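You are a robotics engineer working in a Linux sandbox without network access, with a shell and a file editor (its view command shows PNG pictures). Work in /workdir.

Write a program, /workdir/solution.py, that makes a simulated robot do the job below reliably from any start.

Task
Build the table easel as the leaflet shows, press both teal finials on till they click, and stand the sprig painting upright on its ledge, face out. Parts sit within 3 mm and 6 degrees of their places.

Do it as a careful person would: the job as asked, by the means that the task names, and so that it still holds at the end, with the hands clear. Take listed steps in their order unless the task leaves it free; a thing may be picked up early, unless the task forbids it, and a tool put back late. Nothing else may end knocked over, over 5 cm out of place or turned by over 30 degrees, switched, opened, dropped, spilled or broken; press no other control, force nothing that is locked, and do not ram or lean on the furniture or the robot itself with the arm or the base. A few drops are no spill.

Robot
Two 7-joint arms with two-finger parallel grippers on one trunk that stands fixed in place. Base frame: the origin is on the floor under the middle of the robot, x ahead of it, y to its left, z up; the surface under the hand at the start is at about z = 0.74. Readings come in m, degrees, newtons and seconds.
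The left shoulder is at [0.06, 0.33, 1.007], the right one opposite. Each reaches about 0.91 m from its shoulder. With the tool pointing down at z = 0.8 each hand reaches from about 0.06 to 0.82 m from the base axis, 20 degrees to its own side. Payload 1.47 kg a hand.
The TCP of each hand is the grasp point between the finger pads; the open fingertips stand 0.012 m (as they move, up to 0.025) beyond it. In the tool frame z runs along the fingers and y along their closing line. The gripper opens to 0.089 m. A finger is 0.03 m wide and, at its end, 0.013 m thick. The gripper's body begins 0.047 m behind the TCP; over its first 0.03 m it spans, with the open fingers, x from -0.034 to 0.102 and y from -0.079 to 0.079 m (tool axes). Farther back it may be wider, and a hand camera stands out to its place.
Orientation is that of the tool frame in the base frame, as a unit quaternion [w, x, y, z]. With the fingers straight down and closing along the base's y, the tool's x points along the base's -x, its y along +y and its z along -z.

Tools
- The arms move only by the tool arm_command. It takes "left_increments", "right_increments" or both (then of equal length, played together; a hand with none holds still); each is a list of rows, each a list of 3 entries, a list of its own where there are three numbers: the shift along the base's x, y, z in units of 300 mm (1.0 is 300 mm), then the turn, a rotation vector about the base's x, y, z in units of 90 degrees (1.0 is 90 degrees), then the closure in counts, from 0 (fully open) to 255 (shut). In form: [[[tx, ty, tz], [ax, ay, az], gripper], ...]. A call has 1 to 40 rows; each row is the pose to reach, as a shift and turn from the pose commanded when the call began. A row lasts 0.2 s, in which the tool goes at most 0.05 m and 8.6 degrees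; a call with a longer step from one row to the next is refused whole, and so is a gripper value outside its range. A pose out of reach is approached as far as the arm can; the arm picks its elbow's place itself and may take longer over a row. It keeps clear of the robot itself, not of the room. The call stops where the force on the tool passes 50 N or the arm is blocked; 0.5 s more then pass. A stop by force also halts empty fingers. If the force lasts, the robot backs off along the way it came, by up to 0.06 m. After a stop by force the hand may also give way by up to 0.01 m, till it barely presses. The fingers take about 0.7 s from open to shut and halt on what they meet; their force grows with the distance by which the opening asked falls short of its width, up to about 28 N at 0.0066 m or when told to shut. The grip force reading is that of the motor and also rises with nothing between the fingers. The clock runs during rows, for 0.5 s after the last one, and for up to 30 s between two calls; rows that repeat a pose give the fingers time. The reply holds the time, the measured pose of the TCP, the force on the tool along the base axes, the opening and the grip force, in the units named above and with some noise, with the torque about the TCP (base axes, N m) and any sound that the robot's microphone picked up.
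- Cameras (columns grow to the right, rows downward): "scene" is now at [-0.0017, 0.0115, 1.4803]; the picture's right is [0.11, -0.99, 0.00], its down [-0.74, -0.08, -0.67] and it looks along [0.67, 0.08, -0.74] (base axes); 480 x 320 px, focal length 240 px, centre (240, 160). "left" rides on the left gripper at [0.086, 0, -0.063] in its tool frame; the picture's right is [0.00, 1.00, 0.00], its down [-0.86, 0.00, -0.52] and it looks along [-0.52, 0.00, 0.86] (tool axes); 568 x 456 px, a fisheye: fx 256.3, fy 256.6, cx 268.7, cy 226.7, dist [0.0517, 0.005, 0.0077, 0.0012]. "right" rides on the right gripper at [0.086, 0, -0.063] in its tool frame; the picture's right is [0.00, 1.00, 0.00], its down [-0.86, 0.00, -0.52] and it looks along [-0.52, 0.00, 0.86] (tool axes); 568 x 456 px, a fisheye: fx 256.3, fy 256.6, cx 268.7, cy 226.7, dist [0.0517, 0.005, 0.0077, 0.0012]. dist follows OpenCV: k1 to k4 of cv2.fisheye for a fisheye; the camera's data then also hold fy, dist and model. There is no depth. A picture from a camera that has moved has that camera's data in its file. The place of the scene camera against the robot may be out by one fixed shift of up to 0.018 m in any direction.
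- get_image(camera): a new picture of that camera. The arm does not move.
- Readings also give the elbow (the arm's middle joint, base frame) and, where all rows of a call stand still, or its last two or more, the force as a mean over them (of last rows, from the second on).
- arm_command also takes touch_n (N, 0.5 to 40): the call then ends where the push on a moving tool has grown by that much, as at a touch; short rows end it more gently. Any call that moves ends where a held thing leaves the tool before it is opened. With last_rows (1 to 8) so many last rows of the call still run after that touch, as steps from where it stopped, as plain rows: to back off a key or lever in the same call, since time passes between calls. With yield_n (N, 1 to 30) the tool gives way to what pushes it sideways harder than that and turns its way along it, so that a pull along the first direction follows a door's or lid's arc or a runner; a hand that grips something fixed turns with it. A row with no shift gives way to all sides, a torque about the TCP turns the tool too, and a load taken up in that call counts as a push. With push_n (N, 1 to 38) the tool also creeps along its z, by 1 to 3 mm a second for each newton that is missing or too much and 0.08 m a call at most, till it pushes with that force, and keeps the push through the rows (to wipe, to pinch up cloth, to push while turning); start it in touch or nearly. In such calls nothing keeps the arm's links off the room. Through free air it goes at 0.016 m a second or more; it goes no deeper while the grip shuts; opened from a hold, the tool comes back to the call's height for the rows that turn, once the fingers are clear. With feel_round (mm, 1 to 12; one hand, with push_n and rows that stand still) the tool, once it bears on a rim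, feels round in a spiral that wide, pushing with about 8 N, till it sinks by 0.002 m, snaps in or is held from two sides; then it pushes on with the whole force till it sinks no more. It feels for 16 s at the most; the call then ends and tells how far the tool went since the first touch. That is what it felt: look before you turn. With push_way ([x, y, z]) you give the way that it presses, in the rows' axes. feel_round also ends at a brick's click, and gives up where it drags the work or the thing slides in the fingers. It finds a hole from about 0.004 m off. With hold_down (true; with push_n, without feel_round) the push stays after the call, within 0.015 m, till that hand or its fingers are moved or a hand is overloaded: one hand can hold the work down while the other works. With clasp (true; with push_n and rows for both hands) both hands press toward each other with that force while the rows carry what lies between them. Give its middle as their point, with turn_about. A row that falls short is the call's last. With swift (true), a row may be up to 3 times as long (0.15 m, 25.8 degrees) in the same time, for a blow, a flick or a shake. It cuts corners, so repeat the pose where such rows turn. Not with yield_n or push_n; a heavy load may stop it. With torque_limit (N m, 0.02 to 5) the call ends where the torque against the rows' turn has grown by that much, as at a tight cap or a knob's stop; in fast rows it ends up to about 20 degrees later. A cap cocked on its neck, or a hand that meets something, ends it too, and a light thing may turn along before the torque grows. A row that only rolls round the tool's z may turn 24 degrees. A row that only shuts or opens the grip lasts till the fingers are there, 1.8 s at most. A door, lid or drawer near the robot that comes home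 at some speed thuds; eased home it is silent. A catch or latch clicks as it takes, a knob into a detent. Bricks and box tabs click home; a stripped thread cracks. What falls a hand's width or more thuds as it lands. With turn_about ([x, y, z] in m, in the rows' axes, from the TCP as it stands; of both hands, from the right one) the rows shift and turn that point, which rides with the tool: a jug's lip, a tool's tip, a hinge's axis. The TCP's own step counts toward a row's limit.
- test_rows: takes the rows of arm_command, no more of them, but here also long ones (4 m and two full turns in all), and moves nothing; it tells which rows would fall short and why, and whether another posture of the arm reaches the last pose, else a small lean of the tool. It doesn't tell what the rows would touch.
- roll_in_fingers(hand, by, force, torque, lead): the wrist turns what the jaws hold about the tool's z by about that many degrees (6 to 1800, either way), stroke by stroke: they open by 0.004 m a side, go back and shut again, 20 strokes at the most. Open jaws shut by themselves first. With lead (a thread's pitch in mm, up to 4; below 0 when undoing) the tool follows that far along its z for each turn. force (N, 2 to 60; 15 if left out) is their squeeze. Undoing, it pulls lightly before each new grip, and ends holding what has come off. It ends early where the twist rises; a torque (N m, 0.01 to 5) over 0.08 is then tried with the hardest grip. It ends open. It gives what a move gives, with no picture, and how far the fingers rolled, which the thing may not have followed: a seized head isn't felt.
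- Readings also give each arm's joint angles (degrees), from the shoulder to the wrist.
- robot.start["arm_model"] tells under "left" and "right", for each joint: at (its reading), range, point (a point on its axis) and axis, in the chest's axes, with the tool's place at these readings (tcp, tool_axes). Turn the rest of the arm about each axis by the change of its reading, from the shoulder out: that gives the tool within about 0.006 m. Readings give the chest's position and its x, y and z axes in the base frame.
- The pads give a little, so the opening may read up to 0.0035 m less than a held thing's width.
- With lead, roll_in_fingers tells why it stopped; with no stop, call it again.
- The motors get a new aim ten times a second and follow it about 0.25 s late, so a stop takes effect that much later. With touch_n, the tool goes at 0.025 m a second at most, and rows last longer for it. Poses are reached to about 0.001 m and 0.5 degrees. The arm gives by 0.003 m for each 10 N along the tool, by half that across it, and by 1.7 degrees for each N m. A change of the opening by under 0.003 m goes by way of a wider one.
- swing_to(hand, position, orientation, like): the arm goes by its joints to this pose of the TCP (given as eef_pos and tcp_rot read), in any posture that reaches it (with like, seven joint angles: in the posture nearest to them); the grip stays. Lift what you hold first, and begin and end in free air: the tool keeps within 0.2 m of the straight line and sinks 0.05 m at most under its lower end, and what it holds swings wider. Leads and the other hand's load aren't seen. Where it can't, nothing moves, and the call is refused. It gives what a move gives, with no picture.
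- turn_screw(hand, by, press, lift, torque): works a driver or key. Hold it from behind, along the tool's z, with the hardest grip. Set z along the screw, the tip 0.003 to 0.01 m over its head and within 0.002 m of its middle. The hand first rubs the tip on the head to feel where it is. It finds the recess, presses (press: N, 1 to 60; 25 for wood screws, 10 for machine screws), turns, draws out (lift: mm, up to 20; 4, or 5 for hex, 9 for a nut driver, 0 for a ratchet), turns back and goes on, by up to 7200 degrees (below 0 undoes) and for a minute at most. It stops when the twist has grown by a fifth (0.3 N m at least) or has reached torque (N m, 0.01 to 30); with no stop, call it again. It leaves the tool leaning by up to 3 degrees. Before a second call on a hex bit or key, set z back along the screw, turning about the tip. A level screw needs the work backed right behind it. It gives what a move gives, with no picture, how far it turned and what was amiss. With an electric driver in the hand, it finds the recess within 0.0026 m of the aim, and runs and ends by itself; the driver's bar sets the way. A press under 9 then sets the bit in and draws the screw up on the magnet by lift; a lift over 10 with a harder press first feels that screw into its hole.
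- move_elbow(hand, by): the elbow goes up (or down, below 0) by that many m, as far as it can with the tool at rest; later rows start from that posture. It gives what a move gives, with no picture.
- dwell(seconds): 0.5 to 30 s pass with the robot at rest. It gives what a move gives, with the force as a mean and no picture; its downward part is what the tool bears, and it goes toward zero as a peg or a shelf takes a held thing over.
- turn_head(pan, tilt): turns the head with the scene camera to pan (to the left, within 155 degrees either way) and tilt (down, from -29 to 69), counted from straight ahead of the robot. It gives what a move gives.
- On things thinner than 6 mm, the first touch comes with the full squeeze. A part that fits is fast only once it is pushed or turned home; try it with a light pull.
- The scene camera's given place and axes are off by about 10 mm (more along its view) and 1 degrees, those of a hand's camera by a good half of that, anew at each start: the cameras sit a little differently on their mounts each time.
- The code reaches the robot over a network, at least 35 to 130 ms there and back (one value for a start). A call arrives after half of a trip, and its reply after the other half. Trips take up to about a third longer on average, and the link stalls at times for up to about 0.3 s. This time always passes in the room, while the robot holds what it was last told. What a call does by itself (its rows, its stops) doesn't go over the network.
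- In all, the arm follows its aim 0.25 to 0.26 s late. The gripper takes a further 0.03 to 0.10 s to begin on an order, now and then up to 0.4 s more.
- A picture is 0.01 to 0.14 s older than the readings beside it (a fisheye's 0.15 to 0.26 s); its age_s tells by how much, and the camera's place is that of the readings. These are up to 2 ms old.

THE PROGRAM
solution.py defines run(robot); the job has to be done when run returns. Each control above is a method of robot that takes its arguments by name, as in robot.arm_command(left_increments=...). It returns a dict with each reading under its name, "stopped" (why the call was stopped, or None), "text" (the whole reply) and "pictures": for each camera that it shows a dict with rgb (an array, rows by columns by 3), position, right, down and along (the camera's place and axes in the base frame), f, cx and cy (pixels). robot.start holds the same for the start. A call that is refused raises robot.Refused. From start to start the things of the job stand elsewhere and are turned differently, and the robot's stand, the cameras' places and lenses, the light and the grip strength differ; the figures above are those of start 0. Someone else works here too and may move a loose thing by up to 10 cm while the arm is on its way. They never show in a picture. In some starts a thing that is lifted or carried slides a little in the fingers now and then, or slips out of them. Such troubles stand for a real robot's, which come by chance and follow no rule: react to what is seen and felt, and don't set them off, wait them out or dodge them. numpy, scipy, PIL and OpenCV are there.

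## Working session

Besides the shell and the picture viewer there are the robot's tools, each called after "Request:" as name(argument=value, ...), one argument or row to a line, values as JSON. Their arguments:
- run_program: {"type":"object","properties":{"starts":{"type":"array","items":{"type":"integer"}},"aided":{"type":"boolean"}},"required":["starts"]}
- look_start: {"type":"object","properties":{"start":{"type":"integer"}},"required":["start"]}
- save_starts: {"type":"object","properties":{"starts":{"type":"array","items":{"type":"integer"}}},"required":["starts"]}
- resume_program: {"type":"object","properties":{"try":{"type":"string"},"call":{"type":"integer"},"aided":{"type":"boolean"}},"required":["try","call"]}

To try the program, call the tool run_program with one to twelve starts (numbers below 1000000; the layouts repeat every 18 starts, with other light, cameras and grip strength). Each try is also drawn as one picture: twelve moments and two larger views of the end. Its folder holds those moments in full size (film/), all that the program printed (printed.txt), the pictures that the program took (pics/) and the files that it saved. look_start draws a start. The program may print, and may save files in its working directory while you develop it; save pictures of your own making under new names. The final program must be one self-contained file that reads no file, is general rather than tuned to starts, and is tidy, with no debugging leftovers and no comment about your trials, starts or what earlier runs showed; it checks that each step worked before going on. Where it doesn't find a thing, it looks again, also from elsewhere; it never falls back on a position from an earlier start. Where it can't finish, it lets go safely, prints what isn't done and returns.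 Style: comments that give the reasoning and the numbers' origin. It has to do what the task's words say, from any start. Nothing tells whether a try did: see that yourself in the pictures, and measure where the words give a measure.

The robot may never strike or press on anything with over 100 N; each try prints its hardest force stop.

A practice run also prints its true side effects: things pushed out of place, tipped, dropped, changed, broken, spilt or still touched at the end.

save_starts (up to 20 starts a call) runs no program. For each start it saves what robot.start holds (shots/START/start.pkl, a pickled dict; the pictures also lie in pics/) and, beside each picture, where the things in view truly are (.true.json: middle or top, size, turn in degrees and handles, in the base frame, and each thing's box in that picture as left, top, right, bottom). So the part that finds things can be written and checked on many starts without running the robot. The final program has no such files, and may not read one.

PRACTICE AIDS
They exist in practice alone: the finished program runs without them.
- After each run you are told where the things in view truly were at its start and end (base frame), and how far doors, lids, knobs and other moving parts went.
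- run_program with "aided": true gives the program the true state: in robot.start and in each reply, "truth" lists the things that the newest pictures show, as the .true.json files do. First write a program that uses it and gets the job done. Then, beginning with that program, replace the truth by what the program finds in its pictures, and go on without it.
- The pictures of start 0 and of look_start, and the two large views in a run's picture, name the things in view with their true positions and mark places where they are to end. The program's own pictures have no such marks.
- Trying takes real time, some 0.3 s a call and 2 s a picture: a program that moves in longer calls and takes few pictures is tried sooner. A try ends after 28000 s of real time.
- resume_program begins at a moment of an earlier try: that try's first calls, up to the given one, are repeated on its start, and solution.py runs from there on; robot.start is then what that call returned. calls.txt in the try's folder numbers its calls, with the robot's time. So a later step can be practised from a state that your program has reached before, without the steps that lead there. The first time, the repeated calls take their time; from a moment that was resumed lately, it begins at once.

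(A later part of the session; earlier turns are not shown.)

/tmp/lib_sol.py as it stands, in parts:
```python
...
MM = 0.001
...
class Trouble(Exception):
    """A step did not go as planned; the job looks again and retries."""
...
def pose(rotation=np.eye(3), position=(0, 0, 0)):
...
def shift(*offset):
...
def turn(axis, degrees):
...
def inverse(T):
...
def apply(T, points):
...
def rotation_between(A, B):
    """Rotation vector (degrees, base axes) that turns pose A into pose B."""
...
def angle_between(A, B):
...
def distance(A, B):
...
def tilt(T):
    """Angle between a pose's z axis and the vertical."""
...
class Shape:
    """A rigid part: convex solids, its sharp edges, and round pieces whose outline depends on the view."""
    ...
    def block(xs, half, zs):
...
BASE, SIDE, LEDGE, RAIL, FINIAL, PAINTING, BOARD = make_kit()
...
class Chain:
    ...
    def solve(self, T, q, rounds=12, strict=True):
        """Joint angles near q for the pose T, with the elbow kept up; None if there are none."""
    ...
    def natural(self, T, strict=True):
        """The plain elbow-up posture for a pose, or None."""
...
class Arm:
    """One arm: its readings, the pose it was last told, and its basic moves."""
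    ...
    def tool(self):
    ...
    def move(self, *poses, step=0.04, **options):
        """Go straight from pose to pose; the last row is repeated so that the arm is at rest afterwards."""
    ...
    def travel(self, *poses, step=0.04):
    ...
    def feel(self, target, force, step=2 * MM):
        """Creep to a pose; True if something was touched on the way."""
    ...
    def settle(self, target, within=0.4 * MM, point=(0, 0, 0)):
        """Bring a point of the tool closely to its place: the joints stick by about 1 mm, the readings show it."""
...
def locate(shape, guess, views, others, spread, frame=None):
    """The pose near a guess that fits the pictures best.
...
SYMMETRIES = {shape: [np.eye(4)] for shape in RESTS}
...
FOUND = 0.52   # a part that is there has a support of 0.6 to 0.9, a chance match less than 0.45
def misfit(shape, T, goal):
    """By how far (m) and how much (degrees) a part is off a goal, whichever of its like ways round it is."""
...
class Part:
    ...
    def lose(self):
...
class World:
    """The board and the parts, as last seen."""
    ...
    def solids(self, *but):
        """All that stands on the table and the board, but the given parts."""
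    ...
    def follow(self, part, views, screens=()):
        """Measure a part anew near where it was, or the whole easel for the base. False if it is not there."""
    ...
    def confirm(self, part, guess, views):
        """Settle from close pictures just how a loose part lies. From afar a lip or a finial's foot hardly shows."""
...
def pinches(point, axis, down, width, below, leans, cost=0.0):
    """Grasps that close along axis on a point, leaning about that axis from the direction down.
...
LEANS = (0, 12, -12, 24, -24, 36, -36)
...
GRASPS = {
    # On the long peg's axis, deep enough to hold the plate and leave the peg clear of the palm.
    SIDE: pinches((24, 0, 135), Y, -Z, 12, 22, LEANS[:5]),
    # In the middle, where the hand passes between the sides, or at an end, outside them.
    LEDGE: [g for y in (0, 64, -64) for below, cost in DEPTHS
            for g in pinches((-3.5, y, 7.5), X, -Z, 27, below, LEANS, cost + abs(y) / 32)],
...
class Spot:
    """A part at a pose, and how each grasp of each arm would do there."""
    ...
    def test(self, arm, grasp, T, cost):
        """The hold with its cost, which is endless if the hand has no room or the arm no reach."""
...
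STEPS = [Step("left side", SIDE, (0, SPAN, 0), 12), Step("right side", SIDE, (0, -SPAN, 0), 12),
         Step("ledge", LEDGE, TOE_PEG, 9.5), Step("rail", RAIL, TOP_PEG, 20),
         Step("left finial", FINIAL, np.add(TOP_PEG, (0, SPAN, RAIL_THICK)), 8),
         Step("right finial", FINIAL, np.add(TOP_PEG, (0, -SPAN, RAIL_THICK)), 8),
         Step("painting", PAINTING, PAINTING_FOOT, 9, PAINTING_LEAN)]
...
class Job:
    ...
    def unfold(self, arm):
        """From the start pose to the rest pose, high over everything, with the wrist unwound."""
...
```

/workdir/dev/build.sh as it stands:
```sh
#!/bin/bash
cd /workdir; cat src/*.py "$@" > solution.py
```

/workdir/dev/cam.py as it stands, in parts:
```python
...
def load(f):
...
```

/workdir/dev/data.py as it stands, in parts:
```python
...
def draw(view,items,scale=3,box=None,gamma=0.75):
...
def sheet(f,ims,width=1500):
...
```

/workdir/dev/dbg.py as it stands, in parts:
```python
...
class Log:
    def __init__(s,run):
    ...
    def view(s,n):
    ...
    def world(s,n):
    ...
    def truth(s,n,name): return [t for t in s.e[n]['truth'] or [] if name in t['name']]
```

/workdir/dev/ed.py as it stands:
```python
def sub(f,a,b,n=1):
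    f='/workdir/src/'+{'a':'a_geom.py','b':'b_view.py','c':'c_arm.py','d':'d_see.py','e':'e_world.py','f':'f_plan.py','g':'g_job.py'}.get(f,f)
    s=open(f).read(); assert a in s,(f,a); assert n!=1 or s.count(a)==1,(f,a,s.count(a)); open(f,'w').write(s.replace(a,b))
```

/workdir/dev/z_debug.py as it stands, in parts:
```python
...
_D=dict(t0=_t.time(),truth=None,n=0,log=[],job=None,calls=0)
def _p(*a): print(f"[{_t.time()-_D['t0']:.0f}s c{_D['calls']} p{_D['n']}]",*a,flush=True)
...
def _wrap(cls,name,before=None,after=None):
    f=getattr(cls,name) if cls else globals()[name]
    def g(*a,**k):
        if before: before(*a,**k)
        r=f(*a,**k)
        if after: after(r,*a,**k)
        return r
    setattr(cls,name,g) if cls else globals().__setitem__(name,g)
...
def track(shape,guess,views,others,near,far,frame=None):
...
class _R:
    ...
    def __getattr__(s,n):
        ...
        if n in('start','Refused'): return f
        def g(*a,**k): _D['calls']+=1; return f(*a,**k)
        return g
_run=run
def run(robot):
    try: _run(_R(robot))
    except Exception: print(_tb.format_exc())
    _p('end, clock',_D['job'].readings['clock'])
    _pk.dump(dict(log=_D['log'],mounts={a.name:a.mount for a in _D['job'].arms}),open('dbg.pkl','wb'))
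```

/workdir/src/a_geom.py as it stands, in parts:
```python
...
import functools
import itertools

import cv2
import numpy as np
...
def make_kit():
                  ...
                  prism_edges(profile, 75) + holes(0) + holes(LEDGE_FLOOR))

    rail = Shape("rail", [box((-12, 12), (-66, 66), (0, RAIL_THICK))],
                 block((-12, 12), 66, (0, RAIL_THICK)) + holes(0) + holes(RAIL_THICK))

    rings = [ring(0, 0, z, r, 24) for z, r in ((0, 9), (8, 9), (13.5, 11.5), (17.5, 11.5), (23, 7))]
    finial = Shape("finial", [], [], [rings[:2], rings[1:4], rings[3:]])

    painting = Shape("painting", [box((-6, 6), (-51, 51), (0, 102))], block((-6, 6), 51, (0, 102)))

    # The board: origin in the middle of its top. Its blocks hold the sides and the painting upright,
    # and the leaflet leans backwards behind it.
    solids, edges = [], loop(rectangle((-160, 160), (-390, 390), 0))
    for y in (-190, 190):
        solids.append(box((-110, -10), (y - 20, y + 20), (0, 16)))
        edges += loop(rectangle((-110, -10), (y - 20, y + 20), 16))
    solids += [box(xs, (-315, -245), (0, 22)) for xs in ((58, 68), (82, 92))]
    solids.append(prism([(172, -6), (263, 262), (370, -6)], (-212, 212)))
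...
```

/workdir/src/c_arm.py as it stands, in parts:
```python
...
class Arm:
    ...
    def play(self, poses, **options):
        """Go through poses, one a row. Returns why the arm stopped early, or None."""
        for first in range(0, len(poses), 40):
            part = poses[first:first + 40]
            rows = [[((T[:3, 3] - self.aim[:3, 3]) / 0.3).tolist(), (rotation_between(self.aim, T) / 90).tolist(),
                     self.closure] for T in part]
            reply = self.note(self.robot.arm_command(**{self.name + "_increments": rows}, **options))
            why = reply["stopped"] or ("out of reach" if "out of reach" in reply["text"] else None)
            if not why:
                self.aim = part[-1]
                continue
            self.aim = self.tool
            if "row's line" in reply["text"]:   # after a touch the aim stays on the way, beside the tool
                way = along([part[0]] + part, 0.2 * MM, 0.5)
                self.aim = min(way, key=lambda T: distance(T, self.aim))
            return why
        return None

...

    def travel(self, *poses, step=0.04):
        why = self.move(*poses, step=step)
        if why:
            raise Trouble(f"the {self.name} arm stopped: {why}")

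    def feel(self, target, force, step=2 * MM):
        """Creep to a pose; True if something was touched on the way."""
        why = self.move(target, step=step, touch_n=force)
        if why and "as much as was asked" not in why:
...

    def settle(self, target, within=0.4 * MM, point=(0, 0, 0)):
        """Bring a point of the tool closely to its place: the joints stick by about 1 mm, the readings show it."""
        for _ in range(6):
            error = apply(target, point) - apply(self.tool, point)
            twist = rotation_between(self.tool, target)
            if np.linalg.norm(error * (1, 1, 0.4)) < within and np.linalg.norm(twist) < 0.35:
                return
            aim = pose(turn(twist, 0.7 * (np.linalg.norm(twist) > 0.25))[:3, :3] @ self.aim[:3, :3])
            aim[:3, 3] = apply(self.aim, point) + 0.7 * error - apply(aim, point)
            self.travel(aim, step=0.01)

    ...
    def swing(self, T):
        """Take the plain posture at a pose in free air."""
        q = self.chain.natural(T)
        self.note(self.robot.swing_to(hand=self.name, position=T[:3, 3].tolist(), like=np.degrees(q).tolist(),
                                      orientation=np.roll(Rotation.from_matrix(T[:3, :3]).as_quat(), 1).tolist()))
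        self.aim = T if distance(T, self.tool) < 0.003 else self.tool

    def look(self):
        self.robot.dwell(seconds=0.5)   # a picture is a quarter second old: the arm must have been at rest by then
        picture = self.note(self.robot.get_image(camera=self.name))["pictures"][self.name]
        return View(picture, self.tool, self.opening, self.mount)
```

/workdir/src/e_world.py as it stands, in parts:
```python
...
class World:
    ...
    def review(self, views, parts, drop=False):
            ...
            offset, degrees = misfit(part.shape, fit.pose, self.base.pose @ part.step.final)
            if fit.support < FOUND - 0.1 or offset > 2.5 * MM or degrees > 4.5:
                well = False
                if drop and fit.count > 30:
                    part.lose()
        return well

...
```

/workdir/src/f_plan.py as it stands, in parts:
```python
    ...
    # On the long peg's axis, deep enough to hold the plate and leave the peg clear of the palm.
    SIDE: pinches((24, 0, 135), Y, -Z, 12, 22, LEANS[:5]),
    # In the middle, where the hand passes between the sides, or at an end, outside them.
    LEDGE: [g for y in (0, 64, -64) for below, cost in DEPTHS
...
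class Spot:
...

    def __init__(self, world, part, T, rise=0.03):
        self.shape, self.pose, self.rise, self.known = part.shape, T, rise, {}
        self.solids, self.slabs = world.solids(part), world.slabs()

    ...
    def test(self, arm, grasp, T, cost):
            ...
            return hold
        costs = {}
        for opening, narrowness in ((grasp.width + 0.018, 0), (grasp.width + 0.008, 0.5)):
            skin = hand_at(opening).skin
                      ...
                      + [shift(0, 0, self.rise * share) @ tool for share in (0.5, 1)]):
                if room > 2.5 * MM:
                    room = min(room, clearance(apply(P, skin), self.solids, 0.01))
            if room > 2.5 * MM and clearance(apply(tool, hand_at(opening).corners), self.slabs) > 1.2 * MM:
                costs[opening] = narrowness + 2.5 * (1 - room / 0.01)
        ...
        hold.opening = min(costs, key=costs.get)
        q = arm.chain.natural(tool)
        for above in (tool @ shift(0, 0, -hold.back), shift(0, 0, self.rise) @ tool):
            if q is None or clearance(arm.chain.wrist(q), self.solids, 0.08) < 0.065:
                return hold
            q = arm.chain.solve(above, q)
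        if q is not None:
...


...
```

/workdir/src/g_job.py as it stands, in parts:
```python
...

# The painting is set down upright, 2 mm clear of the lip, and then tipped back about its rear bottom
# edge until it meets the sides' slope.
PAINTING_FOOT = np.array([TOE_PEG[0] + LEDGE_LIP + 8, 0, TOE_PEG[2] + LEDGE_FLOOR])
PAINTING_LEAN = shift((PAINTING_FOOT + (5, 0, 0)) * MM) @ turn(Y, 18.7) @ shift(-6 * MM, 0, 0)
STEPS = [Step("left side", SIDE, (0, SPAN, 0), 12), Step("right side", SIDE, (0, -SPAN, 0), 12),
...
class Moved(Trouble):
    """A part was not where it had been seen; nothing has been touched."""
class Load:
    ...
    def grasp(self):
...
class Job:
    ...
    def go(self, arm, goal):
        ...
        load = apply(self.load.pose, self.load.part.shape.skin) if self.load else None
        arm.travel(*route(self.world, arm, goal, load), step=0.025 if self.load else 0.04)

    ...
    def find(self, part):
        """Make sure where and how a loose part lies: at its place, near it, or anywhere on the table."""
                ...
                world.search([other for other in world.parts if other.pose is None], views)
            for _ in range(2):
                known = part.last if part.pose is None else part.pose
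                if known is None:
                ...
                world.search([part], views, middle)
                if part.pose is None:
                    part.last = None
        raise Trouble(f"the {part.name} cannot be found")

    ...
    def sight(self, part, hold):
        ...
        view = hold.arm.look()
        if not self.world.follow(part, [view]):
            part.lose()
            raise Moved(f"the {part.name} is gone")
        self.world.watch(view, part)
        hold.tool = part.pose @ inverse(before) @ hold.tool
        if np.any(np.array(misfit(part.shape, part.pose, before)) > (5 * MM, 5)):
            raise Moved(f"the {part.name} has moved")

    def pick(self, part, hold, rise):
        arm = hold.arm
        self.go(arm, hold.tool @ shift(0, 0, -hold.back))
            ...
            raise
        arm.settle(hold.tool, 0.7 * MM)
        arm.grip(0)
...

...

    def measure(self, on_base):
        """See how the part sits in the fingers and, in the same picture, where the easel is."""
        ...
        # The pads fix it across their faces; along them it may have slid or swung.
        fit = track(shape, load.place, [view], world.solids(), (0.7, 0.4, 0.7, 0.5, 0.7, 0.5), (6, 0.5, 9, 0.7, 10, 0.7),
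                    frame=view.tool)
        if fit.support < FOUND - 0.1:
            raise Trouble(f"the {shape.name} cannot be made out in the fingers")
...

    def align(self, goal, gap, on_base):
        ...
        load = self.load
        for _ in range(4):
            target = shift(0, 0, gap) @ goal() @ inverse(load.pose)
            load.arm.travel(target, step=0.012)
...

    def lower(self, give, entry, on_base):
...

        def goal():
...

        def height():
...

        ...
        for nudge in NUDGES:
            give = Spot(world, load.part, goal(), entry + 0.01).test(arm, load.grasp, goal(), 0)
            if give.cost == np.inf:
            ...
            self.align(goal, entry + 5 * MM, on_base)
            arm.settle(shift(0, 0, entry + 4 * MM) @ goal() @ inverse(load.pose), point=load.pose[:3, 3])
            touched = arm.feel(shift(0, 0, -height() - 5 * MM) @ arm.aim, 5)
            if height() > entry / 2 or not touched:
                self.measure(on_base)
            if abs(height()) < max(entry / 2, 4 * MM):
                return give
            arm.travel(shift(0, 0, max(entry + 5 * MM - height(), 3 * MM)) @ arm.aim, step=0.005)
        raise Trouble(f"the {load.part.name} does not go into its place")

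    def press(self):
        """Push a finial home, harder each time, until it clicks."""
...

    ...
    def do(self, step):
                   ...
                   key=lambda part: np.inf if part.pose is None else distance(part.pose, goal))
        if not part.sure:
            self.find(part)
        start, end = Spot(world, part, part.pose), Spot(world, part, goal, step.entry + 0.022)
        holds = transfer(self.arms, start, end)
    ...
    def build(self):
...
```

```bash
cd /workdir; python - <<'E'
s=open('dev/z_debug.py').read()
s=s.replace('''        def g(*a,**k): _D['calls']+=1; return f(*a,**k)
''','''        def g(*a,**k):
            _D['calls']+=1
            if _t.time()-_D['t0']>_D.get('cap',1500): raise KeyboardInterrupt('dev time cap')
            return f(*a,**k)
''').replace("except Exception: print","except BaseException: print")
s=s.replace('''_run=run
''','''def _restore(job,run,n):
    import glob
    d=_pk.load(open(glob.glob(f'/workdir/runs/{run}*/dbg.pkl')[0],'rb')); e=[e for e in d['log'] if e['n']==n][0]
    for a in job.arms: a.mount=d['mounts'][a.name]
    w=job.world=World(e['board'])
    for p,(name,T,seat) in zip(w.parts,e['parts']):
        p.pose,p.seat,p.sure=T,seat,p.home is not None
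        if seat is not None: p.step=min((s for s in STEPS if s.shape is p.shape),key=lambda s:distance(s.final,seat))
def _peek(tag,name='painting'):
    j=_D['job']; r=j.robot.get_image(camera=j.busy.name)
    _p('   PEEK',tag,[(t['centre'],t['yaw'],t.get('tilt')) for t in r['truth'] if name in t['name']],'tool',j.busy.tool[:3,3]*1000,'aim',j.busy.aim[:3,3]*1000,f'w {j.busy.opening*1000:.1f}')
_run=run
''')
open('dev/z_debug.py','w').write(s)
E
cat > dev/z_t3.py <<'E'
_D['cap']=600
def _survey(job):
    for a in job.arms: job.unfold(a); print(job.readings['text'][:300]); _p(a.name,(a.tool[:3,3]-a.rest[:3,3])*1000)
    _restore(job,'019',15)
    for p in job.world.parts: p.sure=True
Job.survey=_survey
del STEPS[3:6]
_tip=Job.tip_back
def tip(self):
    tr,gr,fe=Arm.travel,Arm.grip,Arm.feel
    def w(f,n):
        def g(*a,**k):
            r=f(*a,**k); _peek(n); return r
        return g
    _peek('touch'); Arm.travel,Arm.grip,Arm.feel=w(tr,'travel'),w(gr,'grip'),w(fe,'feel'); _tip(self); Arm.travel,Arm.grip,Arm.feel=tr,gr,fe
Job.tip_back=tip
Job.audit=lambda s:None
E
dev/build.sh dev/z_debug.py dev/z_t3.py
```

```text
(no output)
```

Request:
run_program(
  starts=[0],
  aided=true,
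)

```text
start 0: the program ran to its end; ended at 270 s after 167 calls; force stops 0; side effects: none; picture: runs/022_start0/film.png
truly, at the start (base frame, m): easel side middle [0.582, 0.29, 0.841], turned -90.0 degrees; easel side middle [0.582, -0.09, 0.841], turned -90.0 degrees; easel ledge middle [0.713, 0.4, 0.756], turned 65.0 degrees; easel top rail middle [0.713, -0.035, 0.752], turned 69.0 degrees; sprig painting middle [0.717, -0.18, 0.801], turned -90.0 degrees; teal finial middle [0.758, 0.296, 0.757], turned -90.0 degrees; teal finial middle [0.489, 0.062, 0.757], turned -92.0 degrees; red t-shirt middle [0.612, -0.65, 0.742]; easel base middle [0.582, 0.1, 0.755], turned -90.0 degrees
truly, at the end (base frame, m): easel side middle [0.581, 0.142, 0.843], turned -90.0 degrees; easel side middle [0.582, 0.058, 0.843], turned -90.0 degrees; easel ledge middle [0.549, 0.1, 0.796], turned -90.0 degrees; easel top rail middle [0.713, -0.035, 0.752], turned 70.0 degrees; sprig painting middle [0.568, 0.101, 0.848], turned -90.0 degrees; teal finial middle [0.758, 0.296, 0.757], turned -90.0 degrees; teal finial middle [0.489, 0.062, 0.757], turned -92.0 degrees
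s c123 p23]     track ledge s=0.82 n=259 d=[-0.3 -0.3  0.1] r=[0.1 0.4 0.4] err [0.3 0.3 0.5] yaw 0.5
[266s c123 p23] STEP painting
[266s c123 p23]   pick painting right at [ 716.5 -180.2  859.5] lean 0 roll -77 grasp [  0.    0.  109.2] open 30 cost 0.3
[278s c127 p24]     track painting s=0.65 n=97 d=[ 0.6  0.3 -0.1] r=[ 0.   0.  -0.4] 
[280s c129 p24]     feel 6N -> False short by [0.4 1.2 0.2] F=[ 0.2 -0.2  0.1] 
[283s c131 p25]     track painting s=0.58 n=127 d=[ 0.2 -0.  -0.1] r=[0.  0.  0.2] 
[289s c135 p25]   lifted w=12.0 dq=[-7.  1. 12. -1. -9.  1.  4.]
[299s c138 p26]     track painting in hand s=0.66 n=78 d=[-0.4  0.5 -0.3] r=[-0.3  0.1  0.3] err [1.  0.1 0.8] yaw -0.7
[299s c138 p26]     track base s=0.64 n=577 d=[ 1.2 -1.5 -0.2] r=[-0.2  0.2 -0.3] 
[304s c141 p27]     track painting in hand s=0.75 n=77 d=[-2.3  0.1  2.4] r=[ 0.2 -0.7 -0. ] err [ 1.2 -2.4 -1.6] yaw -0.2
[305s c141 p27]     track base s=0.64 n=563 d=[-0.  -0.3  0.1] r=[-0.   0.1 -0.2] 
[310s c144 p28]     track painting in hand s=0.75 n=78 d=[ 0.1  0.1 -0.1] r=[ 0.   0.1 -0.1] err [ 1.  -2.8 -1.8] yaw -0.0
[310s c144 p28]     track base s=0.64 n=558 d=[-0.3  0.   0. ] r=[-0.   0.1  0.1] 
[321s c151 p28]     feel 5N -> False short by [0.7 1.2 3.6] F=[-0.4 -0.3  3. ] 
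[326s c153 p29]     track painting in hand s=0.80 n=72 d=[-1.3  0.7  0.9] r=[-0.3 -0.6 -0.5] err [ 1.8 -3.2 -2.1] yaw 0.1
[326s c153 p29]     track base s=0.64 n=544 d=[-0.  -0.1  0.1] r=[ 0.   0.  -0.1] 
[329s c154 p29]    PEEK touch [([0.552, 0.101, 0.849], -90.0, 90)] tool [552.4 101.6 908.1] aim [551.7 100.4 904.5] w 12.0
[329s c154 p29]   tip_back
[332s c156 p29]    PEEK grip [([0.552, 0.101, 0.849], -90.0, 90)] tool [552.2 101.7 905.9] aim [551.7 100.4 904.5] w 18.3
[335s c158 p29]    PEEK travel [([0.552, 0.101, 0.849], -90.0, 90)] tool [551.7 101.4 917.1] aim [551.7 100.4 916.2] w 18.3
[339s c159 p29]     feel 5N -> False short by [0.8 1.6 0.8] F=[ 0.3 -1.  -0.4] 
[341s c160 p29]    PEEK feel [([0.563, 0.101, 0.849], -90.0, 78)] tool [570.4 101.9 917. ] aim [569.6 100.3 916.2] w 18.3
[345s c162 p29]    PEEK travel [([0.568, 0.101, 0.848], -90.0, 73)] tool [569.8 102.3 928.3] aim [569.6 100.3 928.2] w 18.3
[345s c162 p29]   release
[350s c165 p30]     track base s=0.57 n=764 d=[-0.6  0.4 -0.1] r=[-0.1 -0.   0.2] 
[350s c165 p30]     track painting s=0.74 n=188 d=[ 0.8  1.2 -0.6] r=[ 0.  -1.   0.1] err [ 0.3 -0.2 -0.5] yaw -0.1
The easel is built and the painting stands on it.
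[355s c167 p30] end, clock 269.8
```

```bash
cd /workdir; grep -n "in hand\|aim\|right \[\|left \[" runs/022_start0/printed.txt | head -8 | cut -c1-170; cd dev; python - <<'E'
from dbg import *
L=Log('022')
ims=[]
for n,box in ((26,(200,100,380,330)),(25,(200,100,380,330))):
    v=L.view(n); e=L.e[n]
    T=v.tool@e['load'][1] if e['load'] else e['parts'][3][1]
    ims+=[draw(v,[],4,box),draw(v,[(PAINTING,T)],4,box)]
sheet('/workdir/pics/a.png',ims[:3],2300)
E
```

```text
10:[6s c2 p0] left [-0.2  0.2 -0.4]
20:[11s c4 p0] right [ 0.1 -0.6 -0.1]
27:[41s c18 p3]     track side in hand s=0.89 n=103 d=[-0.1  0.1  0. ] r=[-0.2  0.   0. ] err [-0.   0.1  0.7] yaw -0.3
29:[48s c21 p4]     track side in hand s=0.87 n=104 d=[-0.  -0.   0.1] r=[ 0.   0.1 -0. ] err [0.3 0.1 0.6] yaw -0.2
41:[100s c46 p8]     track side in hand s=0.76 n=127 d=[-0.2  0.5  6.1] r=[-0.2  2.2  0.1] err [-0.  -0.4 -0.6] yaw -0.6
45:[104s c48 p9]     track side in hand s=0.76 n=123 d=[-0.  0.  0.] r=[ 0. -0. -0.] err [-0.  -0.4 -0.7] yaw -0.6
47:[112s c51 p10]     track side in hand s=0.59 n=123 d=[-0.2  0.1  0.1] r=[-0.  -0.  -0.1] err [-0.7 -0.5  0.1] yaw -0.7
48:[117s c54 p11]     track side in hand s=0.68 n=122 d=[ 0.2 -0.1  0.1] r=[ 0.1  0.1 -0. ] err [-0.2 -0.3 -0.1] yaw -0.7
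```

View /workdir/pics/a.png

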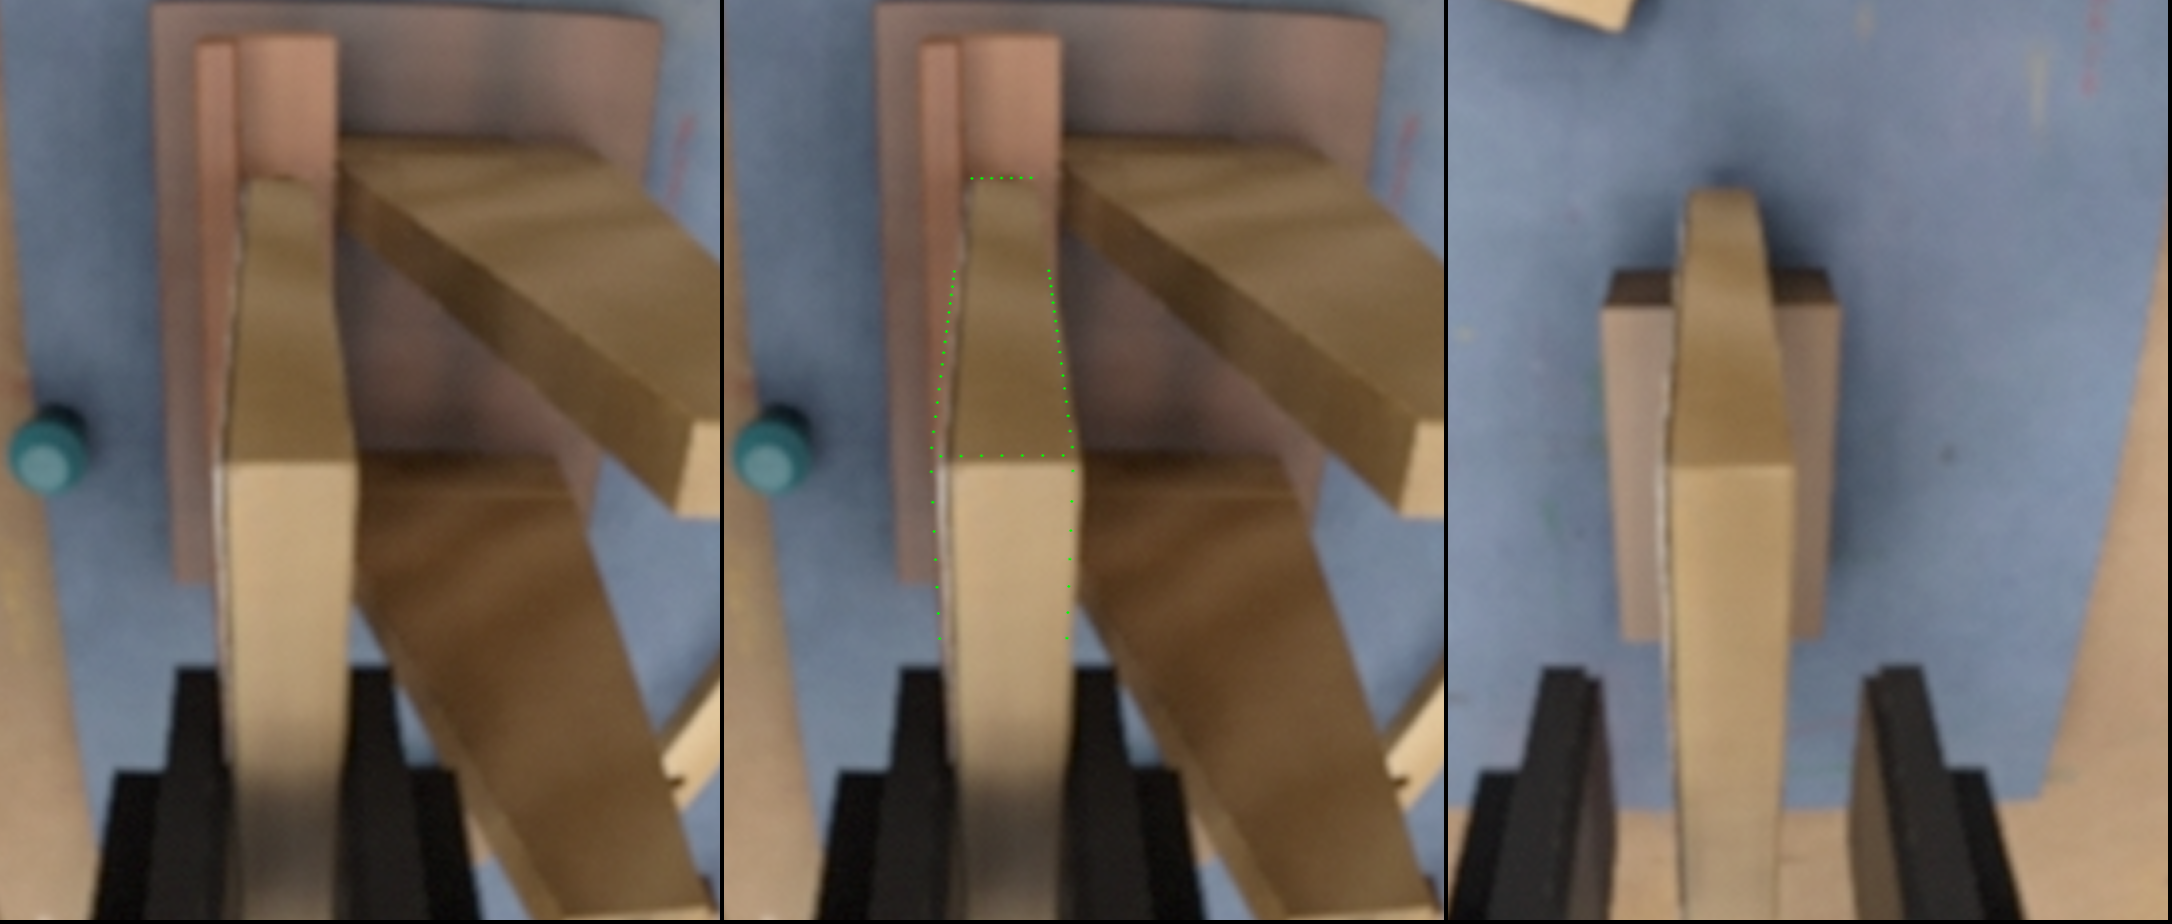

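```bash
cd /workdir; sed -n '36,75p' runs/022_start0/printed.txt | cut -c1-170
```

```text
[69s c32 p5]   pick side right at [605.9 -90.1 901. ] lean 0 roll 24 grasp [ 24.    0.  138.2] open 30 cost 0.0
[80s c37 p6]     track side s=0.72 n=151 d=[ 0.2 -0.2 -0. ] r=[0.  0.  0.1] 
[84s c39 p6]     feel 6N -> False short by [ 0.3  0.4 -0.5] F=[-0.3  0.2  0.4] 
[88s c41 p7]     track side s=0.70 n=165 d=[ 0.2 -0.2 -0. ] r=[ 0. -0. -0.] 
[93s c43 p7]   lifted w=12.2 dq=[-26.   4.  33.  -1. -17.   2.  10.]
[100s c46 p8]     track side in hand s=0.76 n=127 d=[-0.2  0.5  6.1] r=[-0.2  2.2  0.1] err [-0.  -0.4 -0.6] yaw -0.6
[100s c46 p8]     track base s=0.75 n=490 d=[ 0.4  0.4 -0. ] r=[-0.  -0.  -0.2] 
Trying again: the side has slid so that the hand has no room.
[100s c46 p8]   recover
[104s c48 p9]     track side in hand s=0.76 n=123 d=[-0.  0.  0.] r=[ 0. -0. -0.] err [-0.  -0.4 -0.7] yaw -0.6
[104s c48 p9]   set_down
[112s c51 p10]     track side in hand s=0.59 n=123 d=[-0.2  0.1  0.1] r=[-0.  -0.  -0.1] err [-0.7 -0.5  0.1] yaw -0.7
[117s c54 p11]     track side in hand s=0.68 n=122 d=[ 0.2 -0.1  0.1] r=[ 0.1  0.1 -0. ] err [-0.2 -0.3 -0.1] yaw -0.7
[125s c57 p11]     feel 5N -> True short by [-0.5 -0.5  4.2] F=[ 0.2  0.1 -0.5] 
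[125s c57 p11]   release
[129s c59 p11] STEP right side
[129s c59 p11]   find
[146s c66 p13]   confirm side True 0.65 tilt 0 head -1 err [0.6 0.1 0.4] yaw -0.6
[146s c66 p13]   pick side right at [606.7 -89.8 900.5] lean 0 roll 24 grasp [ 24.    0.  138.2] open 30 cost 0.0
[154s c70 p14]     track side s=0.64 n=150 d=[-0.2 -0.6  0. ] r=[ 0.1 -0.   0.1] 
[159s c72 p14]     feel 6N -> False short by [-0.4 -0.3  0.3] F=[0.  0.  0.1] 
[162s c74 p15]     track side s=0.68 n=165 d=[ 0.1 -0.2 -0. ] r=[ 0.1 -0.   0.3] 
[166s c76 p15]   lifted w=11.9 dq=[-21.   3.  27.  -0. -14.   1.   8.]
[172s c79 p16]     track side in hand s=0.73 n=120 d=[ 0.2  0.5 -0.1] r=[0.  0.3 0.1] err [ 0.1 -0.8  0. ] yaw 0.2
[172s c79 p16]     track base s=0.74 n=491 d=[ 0.3 -0.1  0.1] r=[ 0.  -0.1  0. ] 
[178s c82 p17]     track side in hand s=0.73 n=117 d=[-0.1  0.  -0.1] r=[ 0.  -0.1  0. ] err [-0.5 -0.3 -0.2] yaw 0.1
[178s c82 p17]     track base s=0.74 n=488 d=[-0.  -0.2  0.2] r=[-0.  -0.1 -0. ] 
[189s c89 p17]     feel 5N -> True short by [ 0.6 -0.   5. ] F=[-0.7 -0.2  0.1] 
[189s c89 p17]   release
[196s c93 p18]     track base s=0.70 n=657 d=[-0.1  0.1 -0. ] r=[ 0.   0.1 -0.1] 
[196s c93 p18]     track side s=0.73 n=151 d=[ 0.2 -0.1  0. ] r=[ 0.1 -0.   0.1] err [ 0.4  0.2 -0. ] yaw -0.0
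[196s c93 p18] STEP ledge
[196s c93 p18]   pick ledge left at [712.9 399.2 773.7] lean 0 roll -59 grasp [-3.5  0.  27.7] open 45 cost 0.0
[208s c98 p19]     track ledge s=0.77 n=269 d=[-0.1 -0.3  0. ] r=[-0.  -0.   0.2] 
[212s c100 p19]     feel 6N -> False short by [-0.2 -0.7 -0.3] F=[ 0.  -0.2  0.2] 
[214s c102 p20]     track ledge s=0.68 n=269 d=[0.1 0.5 0.2] r=[-0.1  0.  -0.1] 
[221s c105 p20]   lifted w=26.6 dq=[-6.  0.  8. -0. -7.  0.  4.]
[239s c109 p21]     track ledge in hand s=0.69 n=238 d=[ 0.4 -0.2  3.3] r=[-0.8 -0.4  0.1] err [ 0.5  0.5 -0.1] yaw -0.1
[239s c109 p21]     track base s=0.77 n=207 d=[-0.   0.5 -0. ] r=[0.  0.  0.3] 
[246s c112 p22]     track ledge in hand s=0.68 n=238 d=[ 0.1  0.1 -0.3] r=[-0.3  0.2  0.1] err [-0.5  0.8 -0.1] yaw 0.3
```

```bash
cd /workdir
cd dev; python - <<'E'
from ed import sub
sub('a','''    painting = Shape("painting", [box((-6, 6), (-51, 51), (0, 102))], block((-6, 6), 51, (0, 102)))
''','''    # A wooden panel with the painted sheet on its front; it is the panel's edges that show clearly.
    painting = Shape("painting", [box((-5, 6), (-51, 51), (0, 102)), box((-6, -5), (-49, 49), (2, 100))],
                     block((-5, 6), 51, (0, 102)))
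''')
sub('a',"import itertools\n","import itertools\nimport time\n")
sub('c','''        self.robot.dwell(seconds=0.5)   # a picture''','''        time.sleep(0.4)   # a picture''')
sub('c','''        self.aim = T if distance(T, self.tool) < 0.003 else self.tool
''','''        self.aim = self.tool
''')
sub('c','''    def travel(self, *poses, step=0.04):
        why = self.move(*poses, step=step)
        if why:
            raise Trouble(f"the {self.name} arm stopped: {why}")
''','''    def travel(self, *poses, step=0.04):
        far = distance(self.aim, poses[-1]) > 0.06
        why = self.move(*poses, step=step)
        if why:
            raise Trouble(f"the {self.name} arm stopped: {why}")
        if far:   # rows count from the robot's own aim, which a stop leaves a little unknown: learn it back
            self.aim = shift(0.3 * (self.tool[:3, 3] - self.aim[:3, 3])) @ self.aim
''')
sub('c',"def settle(self, target, within=0.4 * MM, point=(0, 0, 0)):","def settle(self, target, within, point=(0, 0, 0)):")
sub('c',"for _ in range(6):\n            error","for _ in range(4):\n            error")
sub('c',"np.linalg.norm(twist) < 0.35:","np.linalg.norm(twist) < 0.5:")
sub('f','''    def __init__(self, world, part, T, rise=0.03):
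        self.shape, self.pose, self.rise, self.known = part.shape, T, rise, {}
''','''    def __init__(self, world, part, T, rise=0.03, strict=True):
        """Plans are strict, so that some room and reach is left for a part that slides in the fingers."""
        self.shape, self.pose, self.rise, self.strict, self.known = part.shape, T, rise, strict, {}
''')
sub('f','''        costs = {}
''','''        costs, least = {}, (2.5 if self.strict else 1) * MM
''')
sub('f',"                if room > 2.5 * MM:\n","                if room > least:\n")
sub('f',"            if room > 2.5 * MM and clearance","            if room > least and clearance")
sub('f',"q = arm.chain.natural(tool)\n","q = arm.chain.natural(tool, self.strict)\n")
sub('f',"q = arm.chain.solve(above, q)","q = arm.chain.solve(above, q, strict=self.strict)")
# lying side: across the plate, whose flanks are 9.4 degrees off the line that halves them
sub('f','''    SIDE: pinches((24, 0, 135), Y, -Z, 12, 22, LEANS[:5]),
''','''    # Lying flat, it is taken across its flanks, square to the line that halves their taper, by a hand that
    # leans toward the top: leaning as far the other way then stands it up.
    SIDE: (pinches((24, 0, 135), Y, -Z, 12, 22, LEANS[:5])
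           + [g for face in (1, -1) for g in pinches((19.4, 0, 100), apply(turn(Y, 5.2), X), -face * Y, 41.5, 3.5,
                                                     face * np.array([0, 30, 38, 45, 52, 60]), 2)]),
''')
sub('e','''            if fit.support < FOUND - 0.1 or offset > 2.5 * MM or degrees > 4.5:
                well = False
                if drop and fit.count > 30:
                    part.lose()
''','''            seen = fit.support > FOUND - 0.1
            off = offset > 2.5 * MM or degrees > 4.5
            well = well and seen and not off
            if drop and fit.count > 60 and (fit.support < 0.3 or fit.support > FOUND and off):
                part.lose()
                part.pose = fit.pose if seen else None
''')
sub('g',"step=0.025 if self.load else 0.04","step=0.03 if self.load else 0.045")
sub('g','''            for _ in range(2):
                known''','''            for _ in range(2):
                known''')
sub('g','''        if not self.world.follow(part, [view]):
            part.lose()
''','''        if not (self.world.follow(part, [view]) if part.sure else self.world.confirm(part, before, [view])):
            part.lose()
''')
sub('g','''        hold.tool = part.pose @ inverse(before) @ hold.tool
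        if np.any(np.array(misfit(part.shape, part.pose, before)) > (5 * MM, 5)):
            raise Moved(f"the {part.name} has moved")
''','''        if np.any(np.array(misfit(part.shape, part.pose, before)) > (5 * MM, 5)):
            raise Moved(f"the {part.name} does not lie as it was seen before")
        hold.part_pose = min((part.pose @ S for S in SYMMETRIES[part.shape]), key=lambda T: angle_between(T, hold.part_pose))
        hold.tool = hold.part_pose @ hold.grasp.pose
''')
sub('g','''        if not part.sure:
            self.find(part)
''','''        if part.pose is None:
            self.find(part)
''')
sub('g',"arm.settle(hold.tool, 0.7 * MM)","arm.settle(hold.tool, 0.9 * MM)")
sub('g',"give = Spot(world, load.part, goal(), entry + 0.01).test(","give = Spot(world, load.part, goal(), entry + 0.01, strict=False).test(")
sub('g',"@ goal() @ inverse(load.pose), point=load.pose[:3, 3])","@ goal() @ inverse(load.pose), 0.6 * MM, load.pose[:3, 3])")
sub('g','''            touched = arm.feel(shift(0, 0, -height() - 5 * MM) @ arm.aim, 5)
            if height() > entry / 2 or not touched:
                self.measure(on_base)
            if abs(height()) < max(entry / 2, 4 * MM):
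                return give
''','''            arm.feel(shift(0, 0, -height() - 9 * MM) @ arm.aim, 5)
            if abs(height()) > 2 * MM:
                self.measure(on_base)
            if abs(height()) < max(entry / 2, 4 * MM):
                if load.part.shape is PAINTING and on_base:
                    nudge = (0, 0)
                    self.centre(goal)
                return give
''')
sub('g','''    def press(self):''','''    def centre(self, goal):
        """Nothing guides the painting along the ledge, and edge-on its height and its place look alike.

        Once it stands, its height is known; so it is measured again, and set over if need be.
        """
        load = self.load
        for _ in range(3):
            foot = apply(inverse(goal()) @ load.place, PAINTING.corners)[:, 2].min()
            load.pose = inverse(load.arm.tool) @ shift(0, 0, -foot) @ load.place
            self.measure(on_base=True, standing=True)
            off = inverse(goal()) @ load.place
            if abs(off[1, 3]) < 1.2 * MM and tilt(off) < 1.2:
                return
            above = shift(0, 0, 3 * MM) @ goal() @ inverse(load.pose)
            load.arm.travel(shift(0, 0, 3 * MM) @ load.arm.aim, above, step=0.005)
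            load.arm.settle(above, 0.6 * MM, load.pose[:3, 3])
            load.arm.feel(shift(0, 0, -10 * MM) @ load.arm.aim, 5)

    def press(self):''')
sub('g','''    def measure(self, on_base):''','''    def measure(self, on_base, standing=False):''')
sub('g','''        fit = track(shape, load.place, [view], world.solids(), (0.7, 0.4, 0.7, 0.5, 0.7, 0.5), (6, 0.5, 9, 0.7, 10, 0.7),
                    frame=view.tool)
''','''        twist = 6 if load.width > 0.035 else 0.7   # on the side's tapered flanks the pads fix less
        near, far = (0.7, 0.4, 0.7, 0.5, 0.7, 0.5), (6, 0.5, 9, twist, 10, twist)
        if standing:
            near = far = (4, 0.5, 0.3, 0.5, 2, 0.5)
        fit = track(shape, load.place, [view], world.solids(), near, far, frame=view.tool)
''')
sub('g',"LEDGE_LIP + 8, 0,","LEDGE_LIP + 7.5, 0,")
sub('g',"upright, 2 mm clear","upright, 1.5 mm clear")
sub('g',"PAINTING_LEAN = shift((PAINTING_FOOT + (5, 0, 0)) * MM) @ turn(Y, 18.7)","PAINTING_LEAN = shift((PAINTING_FOOT + (5.5, 0, 0)) * MM) @ turn(Y, 18.6)")
E
python - <<'E'
from dbg import *
for run,ns in (('022',(26,27,28,29)),('019',(79,80))):
    L=Log(run); T0=L.e[ns[0]]['load'][1]
    for n in ns:
        v=L.view(n); w=L.world(n); g=v.tool@T0
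        for sp in ((0.7, 0.4, 0.7, 0.5, 0.7, 0.5),(6, 0.5, 9, 0.7, 10, 0.7),(4, 0.5, 0.3, 0.5, 2, 0.5)):
            f=locate(PAINTING,g,[v],w.solids(),sp,v.tool)
            print(n,f'{f.support:.2f}',(apply(f.pose,PAINTING.middle)-L.truth(n,'painting')[0]['centre'])*1000,rotation_between(g,f.pose),end=' | ')
        print()
w=L.world(15)
for g in GRASPS[SIDE][10::2]: print(g.pose[:3,2],g.pose[:3,3]*1000)
E
```

```text
26 0.66 [0.96 1.1  1.07] [ 0.65 -0.02  0.15] | 26 0.73 [0.92 3.55 1.79] [2.18 0.02 0.19] | 26 0.70 [0.85 3.54 0.6 ] [2.63 0.05 0.12] | 
27 0.70 [1.13 1.09 0.9 ] [ 0.86 -0.09  0.14] | 27 0.75 [0.96 2.82 2.12] [1.67 0.11 0.19] | 27 0.70 [1.2  0.56 0.53] [ 0.67 -0.1   0.08] | 
28 0.75 [ 1.02 -0.67 -0.06] [ 0.31 -0.19 -0.04] | 28 0.74 [0.78 2.41 1.98] [1.77 0.01 0.21] | 28 0.76 [ 1.04 -0.62  0.06] [ 0.35 -0.18  0.  ] | 
29 0.77 [1.01 0.21 0.58] [ 0.26 -0.09 -0.12] | 29 0.82 [ 1.04 -0.08  0.08] [ 0.29 -0.05 -0.11] | 29 0.77 [1.07 0.25 0.75] [ 0.27 -0.09 -0.04] | 
79 0.65 [ 1.72 -0.53  0.63] [-0.01 -0.27  0.16] | 79 0.68 [1.2  3.01 2.63] [1.8  0.33 0.34] | 79 0.68 [1.12 2.33 0.48] [2.13 0.36 0.2 ] | 
80 0.68 [0.76 0.31 1.51] [0.55 0.3  0.18] | 80 0.72 [0.67 0.72 1.96] [0.7  0.49 0.23] | 80 0.68 [0.77 0.18 1.16] [0.61 0.34 0.23] | 
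[ 0. -1.  0.] [ 19.4   20.19 100.  ]
[-0.05 -0.87 -0.5 ] [ 19.85  24.52 104.9 ]
[-0.06 -0.79 -0.61] [ 20.21  24.4  108.88]
[-0.06 -0.71 -0.7 ] [ 20.54  23.86 112.49]
[-0.07 -0.62 -0.78] [ 20.88  22.91 116.26]
[-0.08 -0.5  -0.86] [ 21.3   21.34 120.87]
[0. 1. 0.] [ 19.4  -20.19 100.  ]
[-0.05  0.87 -0.5 ] [ 19.85 -24.52 104.9 ]
[-0.06  0.79 -0.61] [ 20.21 -24.4  108.88]
[-0.06  0.71 -0.7 ] [ 20.54 -23.86 112.49]
[-0.07  0.62 -0.78] [ 20.88 -22.91 116.26]
[-0.08  0.5  -0.86] [ 21.3  -21.34 120.87]
```

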